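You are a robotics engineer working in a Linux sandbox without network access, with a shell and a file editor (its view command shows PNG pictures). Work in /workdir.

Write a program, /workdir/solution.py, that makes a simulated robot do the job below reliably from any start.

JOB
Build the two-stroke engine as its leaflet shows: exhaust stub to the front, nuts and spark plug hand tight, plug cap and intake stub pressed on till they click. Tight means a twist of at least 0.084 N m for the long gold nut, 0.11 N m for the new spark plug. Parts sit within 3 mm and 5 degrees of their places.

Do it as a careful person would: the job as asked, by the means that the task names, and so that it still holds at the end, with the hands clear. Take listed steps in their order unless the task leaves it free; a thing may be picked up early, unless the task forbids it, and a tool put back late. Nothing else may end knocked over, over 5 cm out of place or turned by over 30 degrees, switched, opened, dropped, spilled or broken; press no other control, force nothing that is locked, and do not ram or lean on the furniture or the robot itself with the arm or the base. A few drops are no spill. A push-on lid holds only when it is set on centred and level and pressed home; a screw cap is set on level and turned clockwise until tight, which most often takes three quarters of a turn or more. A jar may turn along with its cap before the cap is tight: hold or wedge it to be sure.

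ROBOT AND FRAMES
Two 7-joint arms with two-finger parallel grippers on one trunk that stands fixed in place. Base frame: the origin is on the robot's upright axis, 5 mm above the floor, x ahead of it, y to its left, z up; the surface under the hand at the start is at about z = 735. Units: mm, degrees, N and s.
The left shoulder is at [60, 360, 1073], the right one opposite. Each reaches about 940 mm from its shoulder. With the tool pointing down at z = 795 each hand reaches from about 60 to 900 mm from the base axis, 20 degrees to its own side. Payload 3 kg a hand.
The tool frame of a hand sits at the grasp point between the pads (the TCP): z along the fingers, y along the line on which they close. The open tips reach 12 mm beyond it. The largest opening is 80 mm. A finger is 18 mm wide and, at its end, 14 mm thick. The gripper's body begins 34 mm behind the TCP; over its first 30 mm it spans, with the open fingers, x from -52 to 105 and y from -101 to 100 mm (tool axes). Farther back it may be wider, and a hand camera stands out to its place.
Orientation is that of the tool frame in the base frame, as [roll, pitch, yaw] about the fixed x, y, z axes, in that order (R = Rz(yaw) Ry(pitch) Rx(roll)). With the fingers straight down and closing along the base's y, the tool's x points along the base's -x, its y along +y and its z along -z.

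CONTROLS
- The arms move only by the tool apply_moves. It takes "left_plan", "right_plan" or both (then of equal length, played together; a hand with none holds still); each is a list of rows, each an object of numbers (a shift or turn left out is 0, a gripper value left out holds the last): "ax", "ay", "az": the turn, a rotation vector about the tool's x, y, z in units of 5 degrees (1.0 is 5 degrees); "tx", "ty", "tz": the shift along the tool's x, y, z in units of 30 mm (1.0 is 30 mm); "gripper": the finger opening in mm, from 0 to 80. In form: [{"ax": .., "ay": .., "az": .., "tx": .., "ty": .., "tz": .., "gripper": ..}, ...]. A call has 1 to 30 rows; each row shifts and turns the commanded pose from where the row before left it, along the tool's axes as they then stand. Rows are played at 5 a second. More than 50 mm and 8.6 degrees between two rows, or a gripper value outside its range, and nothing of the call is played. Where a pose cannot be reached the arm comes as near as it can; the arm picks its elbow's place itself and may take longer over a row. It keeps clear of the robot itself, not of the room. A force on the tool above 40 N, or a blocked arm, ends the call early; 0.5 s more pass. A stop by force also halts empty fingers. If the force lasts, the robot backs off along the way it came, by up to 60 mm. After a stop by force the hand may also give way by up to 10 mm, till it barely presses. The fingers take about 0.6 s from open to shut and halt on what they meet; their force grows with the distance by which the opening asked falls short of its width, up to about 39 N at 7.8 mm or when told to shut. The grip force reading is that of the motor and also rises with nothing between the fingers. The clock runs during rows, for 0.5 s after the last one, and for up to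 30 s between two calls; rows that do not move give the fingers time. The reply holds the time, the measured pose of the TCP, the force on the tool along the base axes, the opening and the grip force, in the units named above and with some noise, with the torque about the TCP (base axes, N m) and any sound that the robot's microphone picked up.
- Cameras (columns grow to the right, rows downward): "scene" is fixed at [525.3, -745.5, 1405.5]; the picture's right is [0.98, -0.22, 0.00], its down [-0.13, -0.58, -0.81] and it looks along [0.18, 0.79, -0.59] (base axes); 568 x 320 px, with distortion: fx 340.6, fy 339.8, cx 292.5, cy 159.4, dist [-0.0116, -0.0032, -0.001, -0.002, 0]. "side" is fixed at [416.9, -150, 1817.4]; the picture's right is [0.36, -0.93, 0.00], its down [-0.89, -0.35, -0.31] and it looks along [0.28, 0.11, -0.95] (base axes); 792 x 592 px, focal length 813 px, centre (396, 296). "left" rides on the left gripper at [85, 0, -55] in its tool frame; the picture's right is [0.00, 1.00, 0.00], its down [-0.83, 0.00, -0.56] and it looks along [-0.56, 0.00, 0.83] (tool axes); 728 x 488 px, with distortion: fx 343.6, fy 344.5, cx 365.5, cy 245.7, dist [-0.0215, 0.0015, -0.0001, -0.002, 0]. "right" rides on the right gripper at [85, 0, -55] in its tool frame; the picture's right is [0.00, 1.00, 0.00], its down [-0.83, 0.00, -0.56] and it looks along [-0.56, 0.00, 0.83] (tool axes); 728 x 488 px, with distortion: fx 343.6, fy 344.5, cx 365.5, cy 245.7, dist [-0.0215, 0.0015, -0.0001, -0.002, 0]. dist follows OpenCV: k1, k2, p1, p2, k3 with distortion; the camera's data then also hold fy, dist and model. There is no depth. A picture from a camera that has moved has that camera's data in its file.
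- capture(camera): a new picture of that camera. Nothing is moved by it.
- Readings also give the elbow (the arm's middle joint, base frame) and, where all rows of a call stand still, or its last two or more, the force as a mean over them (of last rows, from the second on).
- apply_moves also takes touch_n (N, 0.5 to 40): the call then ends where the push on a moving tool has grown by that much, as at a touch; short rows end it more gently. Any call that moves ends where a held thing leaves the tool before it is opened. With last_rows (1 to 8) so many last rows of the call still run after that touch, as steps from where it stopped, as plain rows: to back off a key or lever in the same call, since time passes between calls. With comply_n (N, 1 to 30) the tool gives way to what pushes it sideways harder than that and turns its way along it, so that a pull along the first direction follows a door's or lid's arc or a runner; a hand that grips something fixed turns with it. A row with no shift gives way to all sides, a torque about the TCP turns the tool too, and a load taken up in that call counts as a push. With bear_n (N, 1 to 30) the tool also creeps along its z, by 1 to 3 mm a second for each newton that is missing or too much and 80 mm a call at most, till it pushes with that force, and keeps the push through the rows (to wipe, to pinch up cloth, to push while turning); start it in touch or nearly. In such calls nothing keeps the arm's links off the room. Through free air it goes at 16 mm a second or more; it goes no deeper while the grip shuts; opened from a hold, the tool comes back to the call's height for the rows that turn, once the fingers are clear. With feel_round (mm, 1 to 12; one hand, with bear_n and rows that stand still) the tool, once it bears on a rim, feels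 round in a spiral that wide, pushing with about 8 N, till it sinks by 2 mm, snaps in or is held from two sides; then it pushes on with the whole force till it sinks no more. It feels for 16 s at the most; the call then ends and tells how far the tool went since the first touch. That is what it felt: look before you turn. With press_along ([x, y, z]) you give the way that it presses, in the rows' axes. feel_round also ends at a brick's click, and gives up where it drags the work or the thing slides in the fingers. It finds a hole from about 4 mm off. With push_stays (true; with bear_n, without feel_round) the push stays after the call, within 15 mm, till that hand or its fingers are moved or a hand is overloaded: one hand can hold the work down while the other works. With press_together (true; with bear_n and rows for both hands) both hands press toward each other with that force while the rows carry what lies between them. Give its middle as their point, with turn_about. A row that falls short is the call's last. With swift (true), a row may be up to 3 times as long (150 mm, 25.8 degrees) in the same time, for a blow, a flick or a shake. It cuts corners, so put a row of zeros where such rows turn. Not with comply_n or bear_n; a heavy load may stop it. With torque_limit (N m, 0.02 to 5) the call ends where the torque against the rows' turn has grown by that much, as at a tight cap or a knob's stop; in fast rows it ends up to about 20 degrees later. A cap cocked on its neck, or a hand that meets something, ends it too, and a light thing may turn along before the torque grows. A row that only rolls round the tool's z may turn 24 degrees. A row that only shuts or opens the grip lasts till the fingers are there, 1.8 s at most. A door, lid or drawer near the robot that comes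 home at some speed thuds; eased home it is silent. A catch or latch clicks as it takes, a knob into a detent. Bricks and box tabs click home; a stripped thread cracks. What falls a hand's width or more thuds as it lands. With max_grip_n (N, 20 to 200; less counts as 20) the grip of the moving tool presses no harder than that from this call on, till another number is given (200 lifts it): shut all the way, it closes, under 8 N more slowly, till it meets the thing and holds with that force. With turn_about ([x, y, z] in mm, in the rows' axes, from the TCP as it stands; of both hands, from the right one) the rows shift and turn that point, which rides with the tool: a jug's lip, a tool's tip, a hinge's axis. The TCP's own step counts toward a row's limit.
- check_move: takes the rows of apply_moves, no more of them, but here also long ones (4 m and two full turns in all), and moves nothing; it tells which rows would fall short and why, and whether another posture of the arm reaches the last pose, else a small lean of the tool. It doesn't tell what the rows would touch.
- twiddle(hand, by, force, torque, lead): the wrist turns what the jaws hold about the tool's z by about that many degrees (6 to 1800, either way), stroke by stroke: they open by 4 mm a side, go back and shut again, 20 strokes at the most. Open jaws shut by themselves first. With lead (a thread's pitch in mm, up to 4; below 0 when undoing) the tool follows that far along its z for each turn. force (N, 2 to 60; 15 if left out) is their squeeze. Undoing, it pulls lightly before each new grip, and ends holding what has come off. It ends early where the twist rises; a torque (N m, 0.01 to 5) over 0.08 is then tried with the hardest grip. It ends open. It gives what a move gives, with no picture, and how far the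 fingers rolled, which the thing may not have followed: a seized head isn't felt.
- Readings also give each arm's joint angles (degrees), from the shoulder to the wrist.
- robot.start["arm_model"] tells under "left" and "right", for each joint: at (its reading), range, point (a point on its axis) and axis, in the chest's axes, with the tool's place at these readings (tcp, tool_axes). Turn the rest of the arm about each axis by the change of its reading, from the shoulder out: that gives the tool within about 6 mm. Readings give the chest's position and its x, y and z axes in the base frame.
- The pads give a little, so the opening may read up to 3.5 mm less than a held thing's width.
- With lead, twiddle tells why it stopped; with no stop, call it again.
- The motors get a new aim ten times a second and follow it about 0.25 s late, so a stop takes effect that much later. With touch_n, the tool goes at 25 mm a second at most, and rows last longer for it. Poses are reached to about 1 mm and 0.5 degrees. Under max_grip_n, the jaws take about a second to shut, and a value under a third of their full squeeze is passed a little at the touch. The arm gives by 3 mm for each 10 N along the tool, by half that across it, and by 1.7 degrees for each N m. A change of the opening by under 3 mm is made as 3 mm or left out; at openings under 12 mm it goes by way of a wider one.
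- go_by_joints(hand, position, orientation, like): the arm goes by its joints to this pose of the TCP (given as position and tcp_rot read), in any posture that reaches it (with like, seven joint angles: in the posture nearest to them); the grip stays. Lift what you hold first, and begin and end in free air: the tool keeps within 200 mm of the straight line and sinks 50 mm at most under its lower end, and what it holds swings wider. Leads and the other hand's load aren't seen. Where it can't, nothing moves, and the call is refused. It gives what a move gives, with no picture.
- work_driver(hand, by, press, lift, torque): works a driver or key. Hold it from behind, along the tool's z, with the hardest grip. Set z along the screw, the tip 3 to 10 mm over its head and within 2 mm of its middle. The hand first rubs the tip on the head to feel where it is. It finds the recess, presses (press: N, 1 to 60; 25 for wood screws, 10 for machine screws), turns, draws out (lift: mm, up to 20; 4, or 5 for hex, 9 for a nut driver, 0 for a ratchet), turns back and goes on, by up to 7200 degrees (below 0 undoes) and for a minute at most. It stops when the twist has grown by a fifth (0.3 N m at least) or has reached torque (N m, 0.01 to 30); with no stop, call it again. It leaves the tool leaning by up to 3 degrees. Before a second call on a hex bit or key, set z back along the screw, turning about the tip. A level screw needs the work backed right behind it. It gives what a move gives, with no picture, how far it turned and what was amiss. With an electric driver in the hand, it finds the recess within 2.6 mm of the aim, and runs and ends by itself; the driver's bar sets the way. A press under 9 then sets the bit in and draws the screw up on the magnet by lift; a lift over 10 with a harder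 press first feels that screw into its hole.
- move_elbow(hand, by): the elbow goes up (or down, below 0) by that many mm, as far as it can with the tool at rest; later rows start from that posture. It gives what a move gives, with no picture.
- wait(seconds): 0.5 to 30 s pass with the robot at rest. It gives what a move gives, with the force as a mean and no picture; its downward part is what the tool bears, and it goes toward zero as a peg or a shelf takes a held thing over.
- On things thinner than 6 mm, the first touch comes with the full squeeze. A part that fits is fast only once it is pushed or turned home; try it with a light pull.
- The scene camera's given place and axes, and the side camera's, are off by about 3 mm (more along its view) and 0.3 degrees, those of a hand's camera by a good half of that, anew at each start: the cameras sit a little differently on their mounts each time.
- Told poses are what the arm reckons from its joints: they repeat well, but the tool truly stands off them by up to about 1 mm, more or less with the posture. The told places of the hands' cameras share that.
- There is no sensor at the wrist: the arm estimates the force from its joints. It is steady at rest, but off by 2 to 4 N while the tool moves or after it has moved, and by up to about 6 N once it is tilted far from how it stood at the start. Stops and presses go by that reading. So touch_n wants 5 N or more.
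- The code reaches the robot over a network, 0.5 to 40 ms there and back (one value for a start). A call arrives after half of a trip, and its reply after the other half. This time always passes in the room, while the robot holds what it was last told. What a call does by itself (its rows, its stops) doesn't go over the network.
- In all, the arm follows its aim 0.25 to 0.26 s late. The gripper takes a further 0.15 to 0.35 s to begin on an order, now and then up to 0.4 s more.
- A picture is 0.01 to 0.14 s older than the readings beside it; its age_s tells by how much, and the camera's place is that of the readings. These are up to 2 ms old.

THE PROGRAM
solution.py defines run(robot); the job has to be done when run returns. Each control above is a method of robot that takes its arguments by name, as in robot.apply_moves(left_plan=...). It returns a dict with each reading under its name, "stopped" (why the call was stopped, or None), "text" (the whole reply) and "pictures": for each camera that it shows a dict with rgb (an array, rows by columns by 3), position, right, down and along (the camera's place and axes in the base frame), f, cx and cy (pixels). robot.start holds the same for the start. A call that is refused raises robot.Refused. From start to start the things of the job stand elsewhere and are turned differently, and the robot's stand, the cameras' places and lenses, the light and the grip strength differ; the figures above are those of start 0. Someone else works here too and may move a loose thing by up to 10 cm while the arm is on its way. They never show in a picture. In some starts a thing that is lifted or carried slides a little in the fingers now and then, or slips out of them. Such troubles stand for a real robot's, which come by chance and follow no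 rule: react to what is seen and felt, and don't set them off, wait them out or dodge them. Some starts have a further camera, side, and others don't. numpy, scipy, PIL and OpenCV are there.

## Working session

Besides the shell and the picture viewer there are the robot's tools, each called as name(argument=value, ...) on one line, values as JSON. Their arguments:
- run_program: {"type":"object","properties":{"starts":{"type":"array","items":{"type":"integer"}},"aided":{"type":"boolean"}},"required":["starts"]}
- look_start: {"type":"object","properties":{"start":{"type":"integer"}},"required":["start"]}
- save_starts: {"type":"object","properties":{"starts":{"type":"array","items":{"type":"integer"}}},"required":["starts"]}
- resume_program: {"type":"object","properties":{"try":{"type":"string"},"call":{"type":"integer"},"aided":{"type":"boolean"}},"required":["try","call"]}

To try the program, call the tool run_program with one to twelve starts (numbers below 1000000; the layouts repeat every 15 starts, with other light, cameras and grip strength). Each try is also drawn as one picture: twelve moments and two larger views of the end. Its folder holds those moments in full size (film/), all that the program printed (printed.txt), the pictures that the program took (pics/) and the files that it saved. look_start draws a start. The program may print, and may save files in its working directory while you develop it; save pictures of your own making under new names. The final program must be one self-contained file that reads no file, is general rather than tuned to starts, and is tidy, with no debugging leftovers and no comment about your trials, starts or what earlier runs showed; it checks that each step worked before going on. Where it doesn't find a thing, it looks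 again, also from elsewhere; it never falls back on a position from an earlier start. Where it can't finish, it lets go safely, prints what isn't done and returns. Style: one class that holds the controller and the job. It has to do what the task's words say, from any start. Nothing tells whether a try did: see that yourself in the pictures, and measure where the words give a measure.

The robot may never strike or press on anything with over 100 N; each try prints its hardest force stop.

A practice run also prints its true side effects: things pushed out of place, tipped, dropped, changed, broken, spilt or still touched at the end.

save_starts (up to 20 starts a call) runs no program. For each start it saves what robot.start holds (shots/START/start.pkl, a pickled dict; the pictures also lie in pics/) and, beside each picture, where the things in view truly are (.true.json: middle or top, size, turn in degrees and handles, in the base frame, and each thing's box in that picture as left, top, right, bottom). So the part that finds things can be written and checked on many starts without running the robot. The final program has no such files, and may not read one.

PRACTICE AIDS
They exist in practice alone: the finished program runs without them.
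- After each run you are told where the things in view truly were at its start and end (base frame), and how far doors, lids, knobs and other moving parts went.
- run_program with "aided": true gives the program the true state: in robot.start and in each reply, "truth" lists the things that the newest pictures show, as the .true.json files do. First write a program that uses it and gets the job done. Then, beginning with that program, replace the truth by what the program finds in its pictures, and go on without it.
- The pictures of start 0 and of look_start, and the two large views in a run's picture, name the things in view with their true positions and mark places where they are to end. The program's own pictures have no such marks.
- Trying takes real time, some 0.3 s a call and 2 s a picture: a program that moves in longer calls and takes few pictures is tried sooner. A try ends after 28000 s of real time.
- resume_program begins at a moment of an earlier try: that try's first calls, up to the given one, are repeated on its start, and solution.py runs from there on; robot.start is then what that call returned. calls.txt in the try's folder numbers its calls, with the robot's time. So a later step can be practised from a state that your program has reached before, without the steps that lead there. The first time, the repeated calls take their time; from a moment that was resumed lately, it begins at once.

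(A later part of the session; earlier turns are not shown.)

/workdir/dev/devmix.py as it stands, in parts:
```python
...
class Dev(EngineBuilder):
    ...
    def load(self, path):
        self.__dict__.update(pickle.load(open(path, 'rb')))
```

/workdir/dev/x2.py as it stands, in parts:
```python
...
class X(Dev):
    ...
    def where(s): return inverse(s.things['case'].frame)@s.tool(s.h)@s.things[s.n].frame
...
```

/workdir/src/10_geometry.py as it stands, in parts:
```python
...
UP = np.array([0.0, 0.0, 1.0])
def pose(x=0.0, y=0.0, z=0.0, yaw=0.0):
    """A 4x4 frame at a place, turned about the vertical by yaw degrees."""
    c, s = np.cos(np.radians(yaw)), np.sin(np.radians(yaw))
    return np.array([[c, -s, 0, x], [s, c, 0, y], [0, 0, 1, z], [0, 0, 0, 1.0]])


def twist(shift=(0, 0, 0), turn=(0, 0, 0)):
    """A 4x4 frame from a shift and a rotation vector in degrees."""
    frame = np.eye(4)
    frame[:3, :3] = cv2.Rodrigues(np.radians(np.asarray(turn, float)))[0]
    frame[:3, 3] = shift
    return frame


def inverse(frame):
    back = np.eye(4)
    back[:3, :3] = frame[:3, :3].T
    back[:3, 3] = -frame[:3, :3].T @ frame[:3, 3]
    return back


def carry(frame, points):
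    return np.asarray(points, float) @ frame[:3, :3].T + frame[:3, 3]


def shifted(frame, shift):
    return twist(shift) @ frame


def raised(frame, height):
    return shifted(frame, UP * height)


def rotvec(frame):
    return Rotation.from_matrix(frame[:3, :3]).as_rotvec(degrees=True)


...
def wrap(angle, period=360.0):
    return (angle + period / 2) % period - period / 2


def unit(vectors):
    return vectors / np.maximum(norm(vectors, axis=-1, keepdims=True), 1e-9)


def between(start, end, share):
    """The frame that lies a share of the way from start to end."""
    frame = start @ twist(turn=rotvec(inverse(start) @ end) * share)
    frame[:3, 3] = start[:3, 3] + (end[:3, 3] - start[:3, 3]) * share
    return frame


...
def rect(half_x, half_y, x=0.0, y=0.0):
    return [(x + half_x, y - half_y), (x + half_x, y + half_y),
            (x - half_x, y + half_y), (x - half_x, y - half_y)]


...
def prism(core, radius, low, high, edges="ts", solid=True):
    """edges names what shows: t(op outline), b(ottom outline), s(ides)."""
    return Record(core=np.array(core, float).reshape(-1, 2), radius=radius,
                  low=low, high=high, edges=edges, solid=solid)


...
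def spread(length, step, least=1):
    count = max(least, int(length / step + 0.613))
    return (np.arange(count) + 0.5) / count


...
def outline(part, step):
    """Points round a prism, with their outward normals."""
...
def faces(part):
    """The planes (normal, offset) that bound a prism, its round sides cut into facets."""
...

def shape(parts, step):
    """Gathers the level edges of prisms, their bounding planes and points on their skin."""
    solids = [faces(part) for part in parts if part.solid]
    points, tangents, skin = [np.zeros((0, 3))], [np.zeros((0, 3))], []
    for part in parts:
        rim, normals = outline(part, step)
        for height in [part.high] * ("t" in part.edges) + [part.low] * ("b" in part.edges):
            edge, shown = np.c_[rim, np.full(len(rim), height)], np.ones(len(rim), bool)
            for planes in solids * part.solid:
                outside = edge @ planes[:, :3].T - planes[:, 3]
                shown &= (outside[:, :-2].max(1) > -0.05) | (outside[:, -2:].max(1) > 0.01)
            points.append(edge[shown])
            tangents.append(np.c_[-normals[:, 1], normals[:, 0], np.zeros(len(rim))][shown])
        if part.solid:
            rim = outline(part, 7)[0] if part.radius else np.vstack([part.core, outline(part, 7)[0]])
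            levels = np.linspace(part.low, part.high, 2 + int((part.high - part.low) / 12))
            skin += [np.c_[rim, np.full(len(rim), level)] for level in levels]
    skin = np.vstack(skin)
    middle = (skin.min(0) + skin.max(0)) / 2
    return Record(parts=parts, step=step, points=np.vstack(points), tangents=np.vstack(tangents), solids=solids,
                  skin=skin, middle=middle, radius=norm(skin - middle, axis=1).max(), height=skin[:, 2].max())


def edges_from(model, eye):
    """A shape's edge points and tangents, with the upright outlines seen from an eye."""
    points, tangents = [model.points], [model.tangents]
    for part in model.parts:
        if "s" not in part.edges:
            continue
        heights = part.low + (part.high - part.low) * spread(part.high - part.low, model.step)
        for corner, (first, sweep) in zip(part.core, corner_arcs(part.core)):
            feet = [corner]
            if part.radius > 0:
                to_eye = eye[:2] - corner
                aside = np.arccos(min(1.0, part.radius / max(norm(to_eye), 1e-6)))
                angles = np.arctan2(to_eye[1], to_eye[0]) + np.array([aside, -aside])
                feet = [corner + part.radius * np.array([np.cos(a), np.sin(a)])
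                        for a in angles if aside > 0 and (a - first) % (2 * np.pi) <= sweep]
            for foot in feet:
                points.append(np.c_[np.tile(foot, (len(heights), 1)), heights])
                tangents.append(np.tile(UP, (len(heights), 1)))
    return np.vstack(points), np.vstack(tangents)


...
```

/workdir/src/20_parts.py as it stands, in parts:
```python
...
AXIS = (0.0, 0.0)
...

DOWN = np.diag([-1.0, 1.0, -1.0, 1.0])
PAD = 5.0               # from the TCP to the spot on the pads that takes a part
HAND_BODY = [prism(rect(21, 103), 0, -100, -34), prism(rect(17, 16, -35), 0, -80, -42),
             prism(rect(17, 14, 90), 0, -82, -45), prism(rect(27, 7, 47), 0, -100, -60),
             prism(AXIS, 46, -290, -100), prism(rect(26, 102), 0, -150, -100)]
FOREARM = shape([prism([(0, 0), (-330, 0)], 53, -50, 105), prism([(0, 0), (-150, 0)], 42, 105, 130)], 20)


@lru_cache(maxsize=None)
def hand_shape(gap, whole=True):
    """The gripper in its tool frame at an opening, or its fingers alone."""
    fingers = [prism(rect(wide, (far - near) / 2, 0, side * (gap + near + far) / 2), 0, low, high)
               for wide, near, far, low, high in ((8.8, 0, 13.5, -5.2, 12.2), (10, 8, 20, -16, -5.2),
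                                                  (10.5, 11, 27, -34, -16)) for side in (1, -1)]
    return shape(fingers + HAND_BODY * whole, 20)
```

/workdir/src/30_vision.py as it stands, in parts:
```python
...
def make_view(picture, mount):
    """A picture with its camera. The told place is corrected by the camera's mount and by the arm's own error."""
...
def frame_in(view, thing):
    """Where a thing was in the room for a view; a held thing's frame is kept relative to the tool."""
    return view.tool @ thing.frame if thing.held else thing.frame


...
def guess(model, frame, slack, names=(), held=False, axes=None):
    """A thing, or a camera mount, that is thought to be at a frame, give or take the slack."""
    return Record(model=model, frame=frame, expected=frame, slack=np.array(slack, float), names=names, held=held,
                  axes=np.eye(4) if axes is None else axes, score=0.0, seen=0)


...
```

```bash
cd /workdir && cat dev/x2.py dev/r.py dev/lib.py dev/mont.py dev/summ.py
```

```text
FLAT=[3,3,1.5,.05,.05,3]; RND=[3,3,1.5,.05,.05,.01]
STEPS=[('d0','dowel',DOWEL_STUDS[0]),('d1','dowel',DOWEL_STUDS[1])]+[(n,n,AXIS) for n in('green','barrel','copper','head')]+[(f'w{i}','washer',STUDS[i]) for i in range(4)]+[(f'n{i}','nut',STUDS[i]) for i in range(4)]+[('plug','plug',AXIS),('cap','cap',AXIS),('reed','reed',POCKET),('stub','stub',POCKET)]
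class X(Dev):
    def setup(s):
        s.read_start(); s.bench=735.
        T=s.things
        def add(n,m,f,sl=FLAT): T[n]=guess(m,f,sl,(n,))
        add('case',CRANKCASE,pose(671.6,42.8,734.7,-81.06),[3,3,1.5,.005,.005,3])
        add('barrel',BARREL,pose(513.3,147,735,10));add('head',HEAD,pose(653.3,212.5,735,-102.4))
        add('green',BASE_GASKET,pose(594,343.5,751,-70.3));add('copper',HEAD_GASKET,pose(698,380,751,-70.3))
        add('reed',REED,pose(804.3,37,735,-60));add('d0',DOWEL,pose(763.3,-50.5,735),RND);add('d1',DOWEL,pose(782.4,155.5,735),RND)
        B=pose(774.2,-245.4,735,-78);add('board',BOARD,B);add('rack',RACK,pose(646,362,735,-70.3))
        for i in range(4):
            add(f'w{i}',WASHER,B@pose(-75+50*i,-40,23),RND);add(f'n{i}',NUT,B@pose(-75+50*i,-92,14))
        add('plug',PLUG,B@pose(25,20,6.3));add('cap',CAP,B@pose(72,75,14),RND);add('stub',STUB,B@pose(0,85,9),RND)
        add('leaflet',shape([prism(rect(211,(130-i*14)/2,84,203+(130+i*14)/2),0,0,40*(i+1)) for i in range(8)],20),T['case'].frame)
        s.kinds()
    def kinds(s):
        for n,k,xy in STEPS: t=s.things[n];t.kind=KINDS[k];t.model=t.kind.model;t.seat=pose(*xy,SEATS[k])
    def calib(s):
        E=s.things['case']
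        for h,poses in (('right',[(0,-25),(60,0),(100,-30),(110,10),(-30,0)]),('left',[(10,-25),(-40,0),(-80,-30),(-90,10),(50,0)])):
            s.make_way_for(h);V=[]
            for i,(y,p) in enumerate(poses):
                s.travel(h,pose(*carry(E.frame,(0,0,150)),y)@DOWN@twist(turn=(0,p,0))@twist((20,0,-125)))
                V.append(s.look(h))
            fit([E],V,(12,8,5,3,2,2),[s.mounts[h]]);log(h,show(E),'mount',fs(s.mounts[h].frame))
        E.expected=E.frame
    def planned(s,n):
        t0=time.time();p=s.plan(n,s.things['case'].frame@s.things[n].seat)
        log('PLAN',n,p.hand,f'{p.cost:.2f} grip',fs(p.grip.frame@DOWN),'pick',fs(p.source@p.grip.taking@DOWN),'put',fs(p.goal@p.grip.frame@DOWN),f'{time.time()-t0:.1f}s')
        return p
    def pick(s,n):
        p=s.p=s.planned(n);h=p.hand;s.n=n;s.h=h
        t=s.things[n];s.make_way_for(h);k=t.kind;G=p.grip.taking;t.frame=t.expected=p.source;s.goal=inverse(s.things['case'].frame)@p.goal
        word=n[0]=='n' and 'nut' or k.label.split()[-1]
        s.travel(h,s.within_reach(h,raised(t.frame@G,70)@twist((-35,0,0))),gap=k.opening);V=[s.look(h)];fit([t],V,(12,8,4,2));log(show(t))
        s.settle(h,raised(t.frame@G,25));V.append(s.look(h));fit([t],V,(4,2));log(show(t))
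        s.settle(h,t.frame@G,touch_n=6);V.append(s.look(h));fit([t],V,(4,2));log(show(t),s.tr(word)[:1])
        s.set_gap(h,0,max_grip_n=k.squeeze)
        t.frame=t.expected=inverse(p.grip.frame)@G@inverse(V[-1].tool)@t.frame;t.held=True;log('in hand',fs(DOWN@t.frame))
        t.axes=inverse(t.frame)@twist((0,0,PAD))
        t.slack=np.array([1,2,1,3,3,3] if t.model.radius>30 and n!='plug' else [.01,2,.01,.01,.02,.1])
        s.move(h,raised(s.aim[h],30),speed=60,rest=1);s.inhand()
    def inhand(s):
        t=s.things[s.n];v=s.look(s.h);fit([t],[v],(8,4,2));log('held',fs(DOWN@t.frame),f'{t.score:.2f}',t.seen,'gap',s.gap(s.h));return v
    def where(s): return inverse(s.things['case'].frame)@s.tool(s.h)@s.things[s.n].frame
    def to(s,z): return s.things['case'].frame@raised(s.goal,z-s.goal[2,3])@inverse(s.things[s.n].frame)
    def hover(s,off=(0,0)):
        E=s.things['case'];h=s.h;t=s.things[s.n];z=t.kind.mouth;s.goal=shifted(s.goal,(*off,0))
        s.travel(h,s.to(z+20),load=t)
        if s.gap(h)<3: raise SystemExit('LOST')
        v=s.inhand();E.expected=E.frame;E.slack=np.array([1,1,.5,.005,.005,.3]);fit([E],[v],(4,2));log('case',show(E))
        s.settle(h,s.to(z+7),speed=50)
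        v=s.inhand()
        for i in range(7):
            e=s.to(z+max(2,4-i))[:3,3]-s.tool(h)[:3,3]
            if norm(e[:2])<.3 and i: break
            s.move(h,shifted(s.aim[h],e*[.7,.7,1]),speed=15)
        log('at',i,fs(s.where()))
    def down(s,z,speed=10,touch=5):
        ok=s.move(s.h,raised(s.aim[s.h],z-s.where()[2,3]),speed=speed,touch_n=touch);log('down',z,ok,fs(s.where()));return ok
    def feel(s,r=3,N=9):
        s.move(s.h,rest=5,bear_n=N,feel_round=r,press_along=[float(v) for v in -s.tool(s.h)[2,:3]]);log('felt',fs(s.where()))
    def thread(s,off=(0,0)):
        s.hover(off);z=s.goal[2,3];mouth=s.things[s.n].kind.mouth
        if not s.down(max(z,mouth-7)): s.feel()
        if z<s.where()[2,3]-1: s.down(z,20,6)
        s.inhand()
    def release(s):
        h,n=s.h,s.n;t=s.things[n];s.set_gap(h,t.kind.width+8);t.held=False;t.axes=np.eye(4);t.slack=np.array(FLAT)
        t.frame=t.expected=s.things['case'].frame@t.seat
        s.move(h,raised(s.aim[h],max(30,s.bench+235-s.aim[h][2,3])),speed=80,rest=1);v=s.look(h);fit([t],[v],(6,3,2));log('released',fs(inverse(s.things['case'].frame)@t.frame),f'{t.score:.2f}',s.tr(t.kind.label.split()[-1]))
        s.move(h,rest=1);s.save(n)
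    def from006(s):
        r,rd=s.robot,s.reading;s.robot=Record(start=pickle.load(open('/workdir/shots/0/start.pkl','rb')));s.reading=s.robot.start;s.setup();s.robot,s.reading=r,rd;s.ncall=208
        s.mounts['right'].frame=twist((1.17,-2.21,.61),(-.1,-.24,.18));s.mounts['left'].frame=twist((-.18,1.51,.72),(.13,.03,-.31))
        for n in ('d1','green','barrel','copper','head'): t=s.things[n];t.frame=s.things['case'].frame@t.seat
    def tw(s,**k):
        r=s.call('twiddle',hand=s.h,**k);s.aim[s.h]=s.tool(s.h);log('   z',s.where()[2,3],'M',r[s.h+'_moment'],'clock',r['clock'],'rot',r[s.h+'_tcp_rot'])
def spin(s,n,lead,open_,lim):
    h=s.h
    s.set_gap(h,open_)
    turn=s.posture(h,s.tool(h))[1];back=60*int((155-turn)/60);log('turn',turn,back,s.reading[h+'_joint angles'])
    def roll(a,l): k=int(np.ceil(abs(a)/23.5));return [dict(az=a/k/5,tz=l*a/360/k/30)]*k
    if back: s.call('apply_moves',**{h+'_plan':roll(-back,0)})
    st=60*int((turn+back+158)/60)
    for i in range(n):
        r=s.call('apply_moves',**{h+'_plan':[dict(gripper=0)]+roll(st,lead)+[dict(gripper=open_)]+roll(-st,0)},torque_limit=lim)
        log(st,r['clock'],r[h+'_moment'],r[h+'_joint angles'])
        if r['stopped']: break
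    s.aim[h]=s.tool(h);s.look(h);log(time.ctime())
def run(robot):
    s=X(robot);s.load('/workdir/runs/010_start0/ck258.pkl');log(time.ctime())
    s.tw(by=1080,lead=1.0,force=15,torque=0.1);s.look(s.h);log(s.tr('nut')[1],time.ctime())
    for tq in (.2,.35,.7): s.tw(by=60,lead=1.0,force=15,torque=tq);s.look(s.h);log(s.tr('nut')[1])
    s.release()
    s.pick('w3');s.thread();s.release()
    s.pick('n3');s.hover();s.down(185);log(time.ctime());spin(s,7,1,22,.25);log(s.tr('nut'))
    s.tw(by=1080,lead=1.0,force=15,torque=0.2);s.look(s.h);log(s.tr('nut'),time.ctime());s.release()
    s.pick('plug');s.hover();s.down(170);s.inhand();s.move(s.h,rest=1);s.save('plug down');log(s.tr('plug'),time.ctime())
    for i in range(3):
        s.tw(by=1080,lead=1.25,force=15,torque=0.2);s.look(s.h);log(s.tr('plug'),time.ctime())
        if s.reading['stopped']: break
    s.release()
    s.pick('cap');s.hover();s.down(200);s.inhand();s.move(s.h,rest=1);s.save('cap');log(s.tr('cap'))
    for n in range(6):
        s.move(s.h,raised(s.aim[s.h],-2),speed=5,rest=2);log(s.force(s.h),fs(s.where()))
    s.inhand();s.release();log(time.ctime())
import glob,json,sys,os,pickle
_src=''.join(open(f).read() for f in sorted(glob.glob('/workdir/src/*.py')))
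open('/tmp/_all.py','w').write(_src)
exec(compile(_src,'/tmp/_all.py','exec'))
np.set_printoptions(precision=2,suppress=True,linewidth=180)
CAM_IN_TOOL=np.array([[0,-0.828,-0.5607,85],[1,0,0,0],[0,-0.5607,0.828,-55],[0,0,0,1.]])
def new_mount(): return guess(None,np.eye(4),[2,2,3,.25,.25,.25])
def loadview(path,mounts,gap=80):
    p=json.load(open(path.replace('.png','.json')));p['rgb']=cv2.imread(path)[:,:,::-1].copy()
    key=(path.split('/pics')[0],path.split('_')[-1][:-4])
    v=make_view(p,mounts.setdefault(key,new_mount()));v.path=path
    if key[1] in('left','right'):
        v.tool=v.told@inverse(CAM_IN_TOOL); v.blockers.append(('fingers',hand_shape(gap,False),v.tool))
    return v
def draw(view,things,sc=3,pad=25,reach=2,maxw=900):
    ms=[m for t in things if (m:=find_edges(view,t,reach))]
    if not ms: return np.zeros((10,10,3),np.uint8)
    px=np.vstack([m.pixels for m in ms]);H,W=view.rgb.shape[:2]
    x0,y0=np.maximum(px.min(0)-pad,0).astype(int);x1,y1=np.minimum(px.max(0)+pad,[W,H]).astype(int)
    sc=min(sc,maxw/max(x1-x0,y1-y0))
    im=cv2.resize(view.rgb[y0:y1,x0:x1,::-1],None,fx=sc,fy=sc,interpolation=cv2.INTER_CUBIC)
    im=(255*(im/255.)**0.75).astype(np.uint8)
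    for m in ms:
        ok=np.abs(edge_terms(m,0.8)[0])<0.8
        for p,o in zip(m.pixels,ok):
            cv2.circle(im,tuple(np.round((((p-[x0,y0]+.5)*sc-.5)*8)).astype(int)),9,(0,255,0) if o else (255,0,255),-1,cv2.LINE_AA,3)
    return im[::-1,::-1].copy()
def montage(name,ims,cols=3):
    rows=[]
    for k in range(0,len(ims),cols):
        r=ims[k:k+cols];H=max(m.shape[0] for m in r)
        rows.append(np.hstack([np.pad(m,((0,H-m.shape[0]),(0,4),(0,0))) for m in r]))
    W=max(r.shape[1] for r in rows)
    cv2.imwrite(f'/workdir/view/{name}.png',np.vstack([np.pad(r,((0,4),(0,W-r.shape[1]),(0,0))) for r in rows]))
def show(t): return f'{t.frame[:3,3]} yaw {yaw_of(t.frame):.2f} tilt {tilt_of(t.frame):.2f} score {t.score:.2f} n {t.seen}'
def fitdims(build,dims,free,thing,views,reaches=(3,2,2),mounts=(),others=()):
    """joint refinement of the pose and of the free dimensions"""
    for reach in reaches:
      for it in range(3):
        thing.model=build(Record(**dims))
        fit([thing]+list(others),views,(reach,),mounts)
        n=len(free)+6;A=np.diag(np.r_[1/thing.slack**2,np.ones(len(free))*0.3]);b=np.zeros(n)
        alts=[build(Record(**{**dims,k:dims[k]+1e-4})) for k in free]
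        for v in views:
            m=find_edges(v,thing,reach)
            if not m: continue
            miss,w,J,_=edge_terms(m,max(0.8,reach*0.4))
            eye=inverse(inverse(camera_of(v))@frame_in(v,thing))[:3,3]
            P=edges_from(thing.model,eye)[0]
            idx=np.argmin(((m.points[:,None]-P[None])**2).sum(2),1)
            D=[]
            for a in alts:
                Q=edges_from(a,eye)[0]
                D.append(((Q-P)[idx]*J[:,:3]).sum(1)/1e-4 if Q.shape==P.shape else 0*miss)
            J=np.c_[J,np.array(D).T];A+=(J.T*w*4)@J;b+=(J.T*w*4)@miss
        s=np.linalg.solve(A,b);thing.frame=thing.frame@twist(s[:3],s[3:6])
        for k,d in zip(free,s[6:]): dims[k]+=d
    thing.model=build(Record(**dims));fit([thing]+list(others),views,(2,),mounts)
    print({k:round(float(dims[k]),2) for k in free}); print(show(thing))
import sys,cv2,numpy as np,os
# usage: mont.py out cols scale rot files...
out,cols,sc,rot=sys.argv[1],int(sys.argv[2]),float(sys.argv[3]),int(sys.argv[4])
ims=[]
for f in sys.argv[5:]:
    crop=None
    if '@' in f: f,c=f.split('@'); crop=[int(v) for v in c.split(',')]
    m=cv2.imread(f)
    if crop: m=m[crop[1]:crop[3],crop[0]:crop[2]]
    if rot: m=m[::-1,::-1]
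    m=cv2.resize(m,None,fx=sc,fy=sc,interpolation=cv2.INTER_CUBIC if sc>1 else cv2.INTER_AREA)
    cv2.putText(m,'/'.join(f.split('/')[-3::2]) if 'pics' in f else os.path.basename(f),(4,14),0,0.45,(0,255,255),1)
    ims.append(m)
H=max(m.shape[0] for m in ims);W=max(m.shape[1] for m in ims)
ims=[np.pad(m,((0,H-m.shape[0]),(0,W-m.shape[1]),(0,0))) for m in ims]
while len(ims)%cols: ims.append(ims[0]*0)
cv2.imwrite('/workdir/view/'+out+'.png',np.vstack([np.hstack(ims[k:k+cols]) for k in range(0,len(ims),cols)]))
import pickle,json,glob,numpy as np,cv2
import sys
for i in map(int,sys.argv[1:]):
    s=pickle.load(open(f'shots/{i}/start.pkl','rb'))
    print('---',i,s['left_position'],s['left_tcp_rot'],s['right_position'],s['right_tcp_rot'],list(s['pictures']), s['pictures']['left']['f'], s['pictures']['left']['rgb'].shape)
    seen={}
    for f in glob.glob(f'shots/{i}/pics/*.true.json'):
        for t in json.load(open(f))['things']:
            seen[(t['name'],tuple(t['centre']))]=t
    for k in sorted(seen):
        t=seen[k]; print('  ',t['name'],t['centre'],t['size'],t['yaw'],{a:b for a,b in t.items() if a not in('name','centre','size','yaw','box','foot_top_z')})
```

View /workdir/start0/pics/000_side.png

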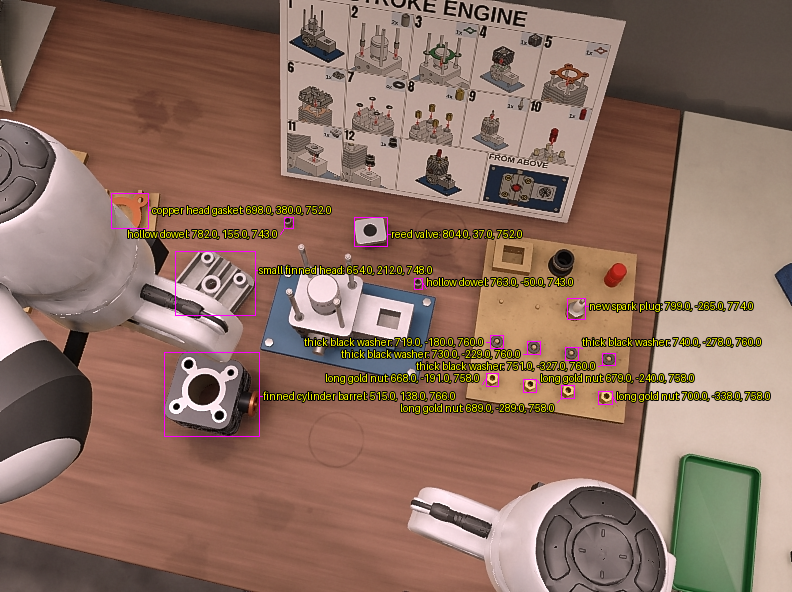

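View /workdir/start0/pics/000_scene.png

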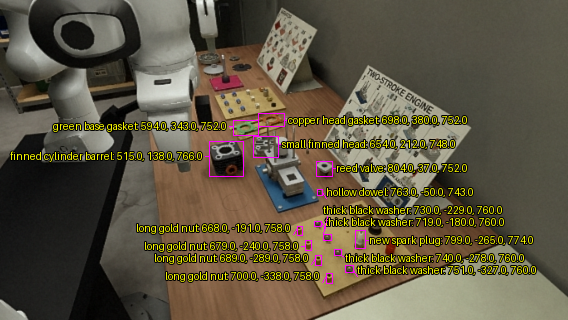

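```bash
cd /workdir && mkdir -p old && cp -r src old/src_v1 && python3 - <<'EOF'
import re
p='src/10_geometry.py'; s=open(p).read()
s=s.replace('''def shifted(frame, shift):
    return twist(shift) @ frame


def raised(frame, height):
    return shifted(frame, UP * height)
''','''def shifted(frames, shifts):
    moved = np.array(frames)
    moved[..., :3, 3] += shifts
    return moved


def raised(frames, heights):
    return shifted(frames, np.multiply.outer(heights, UP))


def turns(period):
    """The frames that turn about the vertical in steps of period degrees."""
    return np.array([pose(yaw=yaw) for yaw in range(0, 360, period)])
''')
a=s.index('def shape(parts, step):'); b=s.index('def edges_from')
s=s[:a]+'''def skin(parts, spacing):
    """Points all over the faces of prisms."""
    points = []
    for part in parts:
        rim = np.vstack([outline(part, spacing)[0]] + [part.core] * (part.radius == 0))
        middle = part.core.mean(0)
        layers = [(1.0, z) for z in np.linspace(part.low, part.high, 2 + int((part.high - part.low) / spacing))]
        layers += [(share, z) for share in spread(norm(rim - middle, axis=1).min(), spacing)
                   for z in (part.low, part.high)]
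        points += [np.c_[middle + share * (rim - middle), np.full(len(rim), z)] for share, z in layers]
    return np.vstack(points)


def shape(parts, step):
    """Gathers the level edges of prisms, their bounding planes and points on their skin."""
    solids = [faces(part) for part in parts if part.solid]
    points, tangents = [np.zeros((0, 3))], [np.zeros((0, 3))]
    for part in parts:
        rim, normals = outline(part, step)
        for height in [part.high] * ("t" in part.edges) + [part.low] * ("b" in part.edges):
            edge, shown = np.c_[rim, np.full(len(rim), height)], np.ones(len(rim), bool)
            for planes in solids * part.solid:
                outside = edge @ planes[:, :3].T - planes[:, 3]
                shown &= (outside[:, :-2].max(1) > -0.05) | (outside[:, -2:].max(1) > 0.01)
            points.append(edge[shown])
            tangents.append(np.c_[-normals[:, 1], normals[:, 0], np.zeros(len(rim))][shown])
    skins = [skin([part], 10) for part in parts if part.solid]
    whole = np.vstack(skins)
    middle = (whole.min(0) + whole.max(0)) / 2
    return Record(parts=parts, step=step, points=np.vstack(points), tangents=np.vstack(tangents), solids=solids,
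                  skins=skins, skin=whole, middle=middle, radius=norm(whole - middle, axis=1).max())


'''+s[b:]
s+='''# ----------------------------------------------------------------- terrain
# Maps of how high things stand, a cell to the millimetre, with everything grown sideways by a margin.

MAP_CORNER, MAP_SIZE = np.array([150.0, -950.0]), (1050, 1900)
TIGHT, NEAR, WIDE = 1, 5, 13


def terrain_of(things, bench):
    blocks = [carry(thing.frame, points) for thing in things for points in thing.model.skins]
    heights = np.full(MAP_SIZE, bench, np.float32)
    for block in sorted(blocks, key=lambda points: points[:, 2].max()):
        cells = np.round(block[:, :2] - MAP_CORNER).astype(np.int32)
        cv2.fillConvexPoly(heights, cv2.convexHull(cells[:, ::-1].copy()), float(block[:, 2].max()))
    terrain = {0: heights}
    for margin in range(1, WIDE + 1):
        heights = cv2.dilate(heights, cv2.getStructuringElement((cv2.MORPH_RECT, cv2.MORPH_CROSS)[margin % 2], (3, 3)))
        if margin in (TIGHT, NEAR, WIDE):
            terrain[margin] = heights
    return terrain


def height_at(heights, points):
    rows, columns = (np.clip(points[..., i] - MAP_CORNER[i] + 0.5, 0, MAP_SIZE[i] - 1).astype(int) for i in (0, 1))
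    return heights[rows, columns]


def depth_in(heights, frames, points):
    """For each frame, how far its points would have to rise to be over a map; below 0 where they are."""
    placed = np.swapaxes(frames[..., :3, :3] @ points.T + frames[..., :3, 3:], -1, -2)
    return (height_at(heights, placed) - placed[..., 2]).max(-1)


'''
open(p,'w').write(s)

p='src/20_parts.py'; s=open(p).read()
a=s.index('DOWN = np.diag')
s=s[:a]+'''DOWN = np.diag([-1.0, 1.0, -1.0, 1.0])
PAD, TIP, PAD_HALF = 5.0, 12.2, 8.8     # from the TCP to the pads' best spot and to their ends; half their width
PALM = skin([prism(rect(21, 103), 0, -100, -34), prism(rect(17, 16, -35), 0, -80, -42),
             prism(rect(17, 14, 90), 0, -82, -45), prism(rect(27, 7, 47), 0, -100, -60)], 9)
WRIST = skin([prism(AXIS, 46, -290, -100), prism(rect(26, 102), 0, -150, -100)], 22)
FOREARM = skin([prism([(0, 0), (-330, 0)], 53, -50, 105), prism([(0, 0), (-150, 0)], 42, 105, 130)], 22)


@lru_cache(maxsize=None)
def fingers_at(gap):
    """The fingers in the tool's frame at an opening."""
    parts = [prism(rect(wide, (far - near) / 2, 0, side * (gap + near + far) / 2), 0, low, high)
             for wide, near, far, low, high in ((PAD_HALF, 0, 13.5, -5.2, TIP), (10, 8, 20, -16, -5.2),
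                                                (10.5, 11, 27, -34, -16)) for side in (1, -1)]
    fingers = shape(parts, 20)
    fingers.skin = np.vstack([skin(parts[:2], 4), skin(parts[2:], 7)])
    return fingers


'''
open(p,'w').write(s)
EOF
cat > src/50_arms.py <<'EOF'
# -------------------------------------------------------------- controller

HANDS = ("left", "right")
SIDE = {"left": 1.0, "right": -1.0}
WRIST_REACH = 713.0     # farthest that a wrist is sent from its shoulder


class EngineBuilder:
    """Finds the kit, and fits its parts one by one in the leaflet's order."""

    def __init__(self, robot):
        self.robot = robot
        self.reading = robot.start
        self.heard = ""
        self.aim = {hand: self.tool(hand) for hand in HANDS}
        self.things = {}
        self.fitted = []
        self.bench = 740.0
        self.mounts, self.camera_in_tool, self.shoulder = {}, {}, {}

    # ---- arms

    def call(self, control, **arguments):
        reply = getattr(self.robot, control)(**arguments)
        if "left_position" in reply:
            self.reading = reply
        return reply

    def tool(self, hand):
        frame = twist(self.reading[hand + "_position"])
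        frame[:3, :3] = Rotation.from_euler("xyz", self.reading[hand + "_tcp_rot"], degrees=True).as_matrix()
        return frame

    def gap(self, hand):
        return self.reading[hand + "_finger_gap"]

    def force(self, hand):
        return np.array(self.reading[hand + "_force"])

    def move(self, hand, *targets, speed=235.0, gap=None, rest=0, **options):
        """Take the tool through the targets at a speed in mm/s. Tells whether it ran to the end."""
        rows, here = [], self.aim[hand]
        for target in targets:
            way, start = inverse(here) @ target, here
            count = int(np.ceil(max(norm(way[:3, 3]) * 5 / speed, norm(rotvec(way)) / 8.3, 1e-6)))
            for i in range(1, count + 1):
                there = between(start, target, i / count)
                step, here = inverse(here) @ there, there
                rows.append(dict(zip(("tx", "ty", "tz", "ax", "ay", "az"),
                                     map(float, np.r_[step[:3, 3] / 30, rotvec(step) / 5]))))
        rows += [{} for _ in range(rest)]
        if gap is not None:
            rows[0]["gripper"] = float(gap)
        self.aim[hand] = here
        for first in range(0, len(rows), 30):
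            reply = self.call("apply_moves", **{hand + "_plan": rows[first:first + 30]}, **options)
            if reply["stopped"] or "out of reach" in reply["text"] or "bear_n" in options:
                self.aim[hand] = self.tool(hand)
                return False
        return True

    def settle(self, hand, target, **options):
        """Move to a target in free air, and make up for a drift of the commanded pose."""
        for _ in range(3):
            if not self.move(hand, target, rest=1, **options):
                return False
            miss = inverse(target) @ self.tool(hand)
            if norm(miss[:3, 3]) < 1.0 and norm(rotvec(miss)) < 0.4:
                break
            self.aim[hand] = self.tool(hand)
        return True

    def set_gap(self, hand, gap, **options):
        self.move(hand, rest=1, gap=gap, **options)
        self.move(hand, rest=1)

    def posture(self, hand, frames):
        """For tool poses, with the elbow up: the forearm's frames, and the last joint's turns from mid range."""
        axis = frames[..., :3, 2]
        flange = frames[..., :3, 3] - 207 * axis - self.shoulder[hand]
        wrist = flange - 88 * unit(flange * [1, 1, 0])
        for _ in range(3):
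            span, level = np.maximum(norm(wrist, axis=-1, keepdims=True), 100.0), unit(wrist * [1, 1, 0])
            bend = np.arccos(np.minimum(1.0, (span ** 2 + 392.8 ** 2 - 326.6 ** 2) / (785.6 * span)))
            slope = np.arcsin(wrist[..., 2:] / span) - bend - np.radians(12.1)
            along = level * np.cos(slope) + UP * np.sin(slope)
            hinge, aside = np.cross(along, axis), np.cross(UP, level)
            hinge = unit(hinge * np.sign(np.vecdot(hinge, aside))[..., None] + 0.1 * aside)
            outward = unit(np.cross(axis, hinge))
            wrist = flange - 88 * outward
        forearm, inward = np.array(frames), -SIDE[hand] * hinge
        forearm[..., :3, :] = np.stack([along, np.cross(inward, along), inward, wrist + self.shoulder[hand]], -1)
        across = frames[..., :3, 0]
        turn = np.degrees(np.arctan2(np.vecdot(np.cross(outward, across), axis), -np.vecdot(outward, across)))
        return forearm, wrap(turn + 45 * SIDE[hand])

    def strain(self, hand, frames):
        """How awkward tool poses are for an arm; infinite where they are out of reach."""
        forearm, turn = self.posture(hand, frames)
        span = norm(forearm[..., :3, 3] - self.shoulder[hand], axis=-1)
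        sideways = np.vecdot(frames[..., :3, 2], unit(np.cross(UP, forearm[..., :3, 0])))
        bend = np.vecdot(frames[..., :3, 2], forearm[..., :3, 0])
        cost = (np.maximum(0.0, span - 640) / 45) ** 2 + ((turn - 35 * SIDE[hand]) / 110) ** 2 + 2 * sideways ** 2
        fine = (span > 250) & (span < WRIST_REACH) & (np.abs(turn) < 150) & (np.abs(bend) < 0.97)
        return np.where(fine & (frames[..., 2, 2] < -0.45), cost, np.inf)

    def within_reach(self, hand, frames):
        """The poses, drawn toward the shoulder as far as the arm needs."""
        for _ in range(4):
            wrist = self.posture(hand, frames)[0][..., :3, 3] - self.shoulder[hand]
            excess = np.maximum(0.0, norm(wrist, axis=-1, keepdims=True) - WRIST_REACH)
            frames = shifted(frames, -unit(wrist * [1, 1, 0]) * excess)
        return frames

    def terrain(self, but=None):
        return terrain_of([thing for thing in self.things.values() if thing is not but and not thing.held], self.bench)

    def lift_needed(self, terrain, hand, frames, gap, margins=(TIGHT, NEAR)):
        """How far tool poses have to rise till the fingers, the palm and the arm are clear of all things."""
        return np.max([depth_in(terrain[margins[0]], frames, fingers_at(round(gap)).skin) + 0.7,
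                       depth_in(terrain[margins[1]], frames, PALM) + 4,
                       depth_in(terrain[WIDE], frames, WRIST) + 6,
                       depth_in(terrain[WIDE], self.posture(hand, frames)[0], FOREARM) + 6], 0)

    def route(self, hand, start, target, gap, load):
        """Poses that lead up, over all things and down to a target, turning the way that the wrist allows."""
        headings = [np.degrees(np.arctan2(-end[0, 1], end[1, 1])) for end in (start, target)]
        wanted = self.posture(hand, target)[1] - self.posture(hand, start)[1]
        turn = wanted + wrap(headings[1] - headings[0] - wanted)
        way, last = target[:3, 3] - start[:3, 3], pose(yaw=-turn) @ target
        legs = 1 + int(max(np.hypot(turn, norm(rotvec(inverse(start) @ last))) / 8, norm(way) / 42))
        shares = np.linspace(0, 1, 3 * legs + 1)
        frames = np.array([pose(yaw=turn * share) @ between(start, last, share) for share in shares])
        frames[:, :3, 3] = start[:3, 3] + np.outer(shares, way)
        frames, terrain = self.within_reach(hand, frames), self.terrain()
        lifts = self.lift_needed(terrain, hand, frames, gap, (WIDE, WIDE)) + 12
        if load:
            lifts = np.maximum(lifts, depth_in(terrain[WIDE], frames @ load.frame, load.model.skin) + 12)
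        heights = np.maximum(frames[:, 2, 3] + np.maximum(lifts, 0), self.bench + 95)
        heights = np.minimum(np.maximum.accumulate(heights), np.maximum.accumulate(heights[::-1])[::-1])
        lifts = maximum_filter1d(heights - frames[:, 2, 3], 7)[::3]
        return self.within_reach(hand, raised(frames[::3], lifts))

    def travel(self, hand, target, gap=None, load=None):
        """Go to a pose, keeping the arm and its load well clear. Tells whether it got there."""
        start = self.aim[hand] = self.tool(hand)
        route = self.route(hand, start, target, max(gap or 0.0, self.gap(hand)), load)
        if gap is not None and route[0][2, 3] > start[2, 3] + 5 and not self.move(hand, route[0]):
            return False
        return self.move(hand, *route, target, gap=gap, rest=1)

    def park(self, hand):
        spot = pose(380, 560 * SIDE[hand], self.bench + 360, 15 * SIDE[hand]) @ DOWN
        if norm(self.tool(hand)[:3, 3] - spot[:3, 3]) > 30:
            self.travel(hand, spot)

    def make_way_for(self, hand):
        self.park("left" if hand == "right" else "right")

    # ---- cameras

    def read_start(self):
        start = self.robot.start
        for camera in start["pictures"]:
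            self.mounts[camera] = guess(None, np.eye(4), [2, 2, 3, 0.25, 0.25, 0.25])
        for hand in HANDS:
            told = make_view(start["pictures"][hand], self.mounts[hand]).told
            self.camera_in_tool[hand] = inverse(self.tool(hand)) @ told
            self.shoulder[hand] = (np.array(start["arm_model"][hand]["point"][1]) @ np.array(start["chest axes"])
                                   + start["chest position"])

    def look(self, hand, picture=None):
        view = make_view(picture or self.call("capture", camera=hand)["pictures"][hand], self.mounts[hand])
        view.tool = view.told @ inverse(self.camera_in_tool[hand])
        view.blockers = [("fingers", fingers_at(round(self.gap(hand) * 2) / 2), view.tool)]
        view.blockers += [(name, thing.model, frame_in(view, thing)) for name, thing in self.things.items()]
        return view

EOF
mv src/60_job.py old/60_job_v1.py; cat /tmp/d1.py; for i in 0 1 2 3 4 5 6 7 8 9 10 11 12 13 14; do python3 dev/summ.py $i | head -1; done; python3 dev/mont.py scenes 4 0.8 0 shots/{0,1,2,3,4,5,6,7,8,9,10,11,12,13,14}/pics/*scene.png
```

```text
exec(open('/workdir/dev/lib.py').read())
import time
out={}
for i in list(range(15))+[15,16,29,30,44,1001,1002,1003]:
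    V=[loadview(f,{}) for f in sorted(glob.glob(f'shots/{i}/pics/*_left.png')+glob.glob(f'shots/{i}/pics/*_right.png'))]
    t0=time.time();R=[]
    for v in V:
        for sc,f in sightings(CRANKCASE,[pose(z=740,yaw=y) for y in range(-130,-49,3)],[v],(700,0),(300,550),3.5,2):
            g=guess(CRANKCASE,f,[10,10,10,.02,.02,5]);fit([g],[v],(8,4,2));R.append((g.score*g.seen-.45*g.seen,round(sc,2),g))
    R.sort(key=lambda r:-r[0]);print(i,show(R[0][2]),[(int(r[0]),float(r[1]),round(float(r[2].score),2)) for r in R],f'{time.time()-t0:.1f}');out[i]=R[0][2].frame
pickle.dump(out,open('dev/engines.pkl','wb'))
--- 0 [518.0, 124.6, 1143.1] [179.9, 0.0, -179.9] [455.1, -253.9, 1088.9] [179.8, 0.0, 179.9] ['scene', 'right', 'left', 'side'] 343.6 (488, 728, 3)
--- 1 [406.8, 54.7, 1109.3] [180.0, 0.0, 180.0] [460.7, -282.4, 1152.7] [180.0, 0.0, 180.0] ['scene', 'right', 'left', 'side'] 343.6 (488, 728, 3)
--- 2 [612.3, 191.0, 1070.2] [-180.0, 0.0, 180.0] [540.4, -283.8, 1086.1] [179.9, -0.1, 179.9] ['scene', 'right', 'left', 'side'] 343.6 (488, 728, 3)
--- 3 [655.6, 97.4, 1137.4] [180.0, 0.0, 179.9] [479.1, -358.3, 1170.2] [180.0, 0.0, 180.0] ['scene', 'right', 'left', 'side'] 343.6 (488, 728, 3)
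--- 4 [574.7, 182.8, 1143.3] [180.0, 0.0, 180.0] [579.0, -352.0, 1119.3] [180.0, 0.0, -180.0] ['scene', 'right', 'left', 'side'] 343.6 (488, 728, 3)
--- 5 [471.3, 306.5, 1100.7] [180.0, 0.0, -180.0] [586.6, -211.4, 1083.2] [180.0, 0.0, 180.0] ['scene', 'right', 'left', 'side'] 343.6 (488, 728, 3)
--- 6 [524.5, 242.5, 1105.7] [180.0, 0.0, -180.0] [479.0, -242.0, 1150.5] [-180.0, 0.0, -180.0] ['scene', 'right', 'left', 'side'] 343.6 (488, 728, 3)
--- 7 [447.4, 287.0, 1066.2] [-180.0, 0.0, 180.0] [513.8, -167.1, 1126.6] [180.0, 0.0, 180.0] ['scene', 'right', 'left', 'side'] 343.6 (488, 728, 3)
--- 8 [541.2, 425.6, 1120.0] [-180.0, 0.0, -180.0] [626.6, -102.7, 1119.4] [-180.0, 0.0, 180.0] ['scene', 'right', 'left', 'side'] 343.6 (488, 728, 3)
--- 9 [647.3, 130.6, 1127.9] [180.0, 0.0, 180.0] [605.9, -339.5, 1133.8] [-180.0, 0.0, 180.0] ['scene', 'right', 'left', 'side'] 343.6 (488, 728, 3)
--- 10 [500.5, 177.9, 1103.3] [-180.0, 0.0, -180.0] [544.4, -301.8, 1127.5] [180.0, 0.0, 180.0] ['scene', 'right', 'left', 'side'] 343.6 (488, 728, 3)
--- 11 [653.0, 30.7, 1104.1] [-180.0, 0.0, 180.0] [353.3, -404.4, 1177.4] [180.0, 0.0, -180.0] ['scene', 'right', 'left', 'side'] 343.6 (488, 728, 3)
--- 12 [635.2, 206.3, 1158.7] [-180.0, 0.0, -180.0] [492.3, -222.1, 1077.0] [180.0, 0.0, 180.0] ['scene', 'right', 'left', 'side'] 343.6 (488, 728, 3)
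--- 13 [332.8, 45.5, 1134.8] [-179.9, 0.0, -179.9] [459.1, -288.1, 1107.3] [180.0, 0.0, -180.0] ['scene', 'right', 'left', 'side'] 343.6 (488, 728, 3)
--- 14 [475.8, 241.7, 1121.9] [-180.0, 0.0, 180.0] [598.1, -215.5, 1153.5] [-180.0, 0.0, -180.0] ['scene', 'right', 'left', 'side'] 343.6 (488, 728, 3)
```

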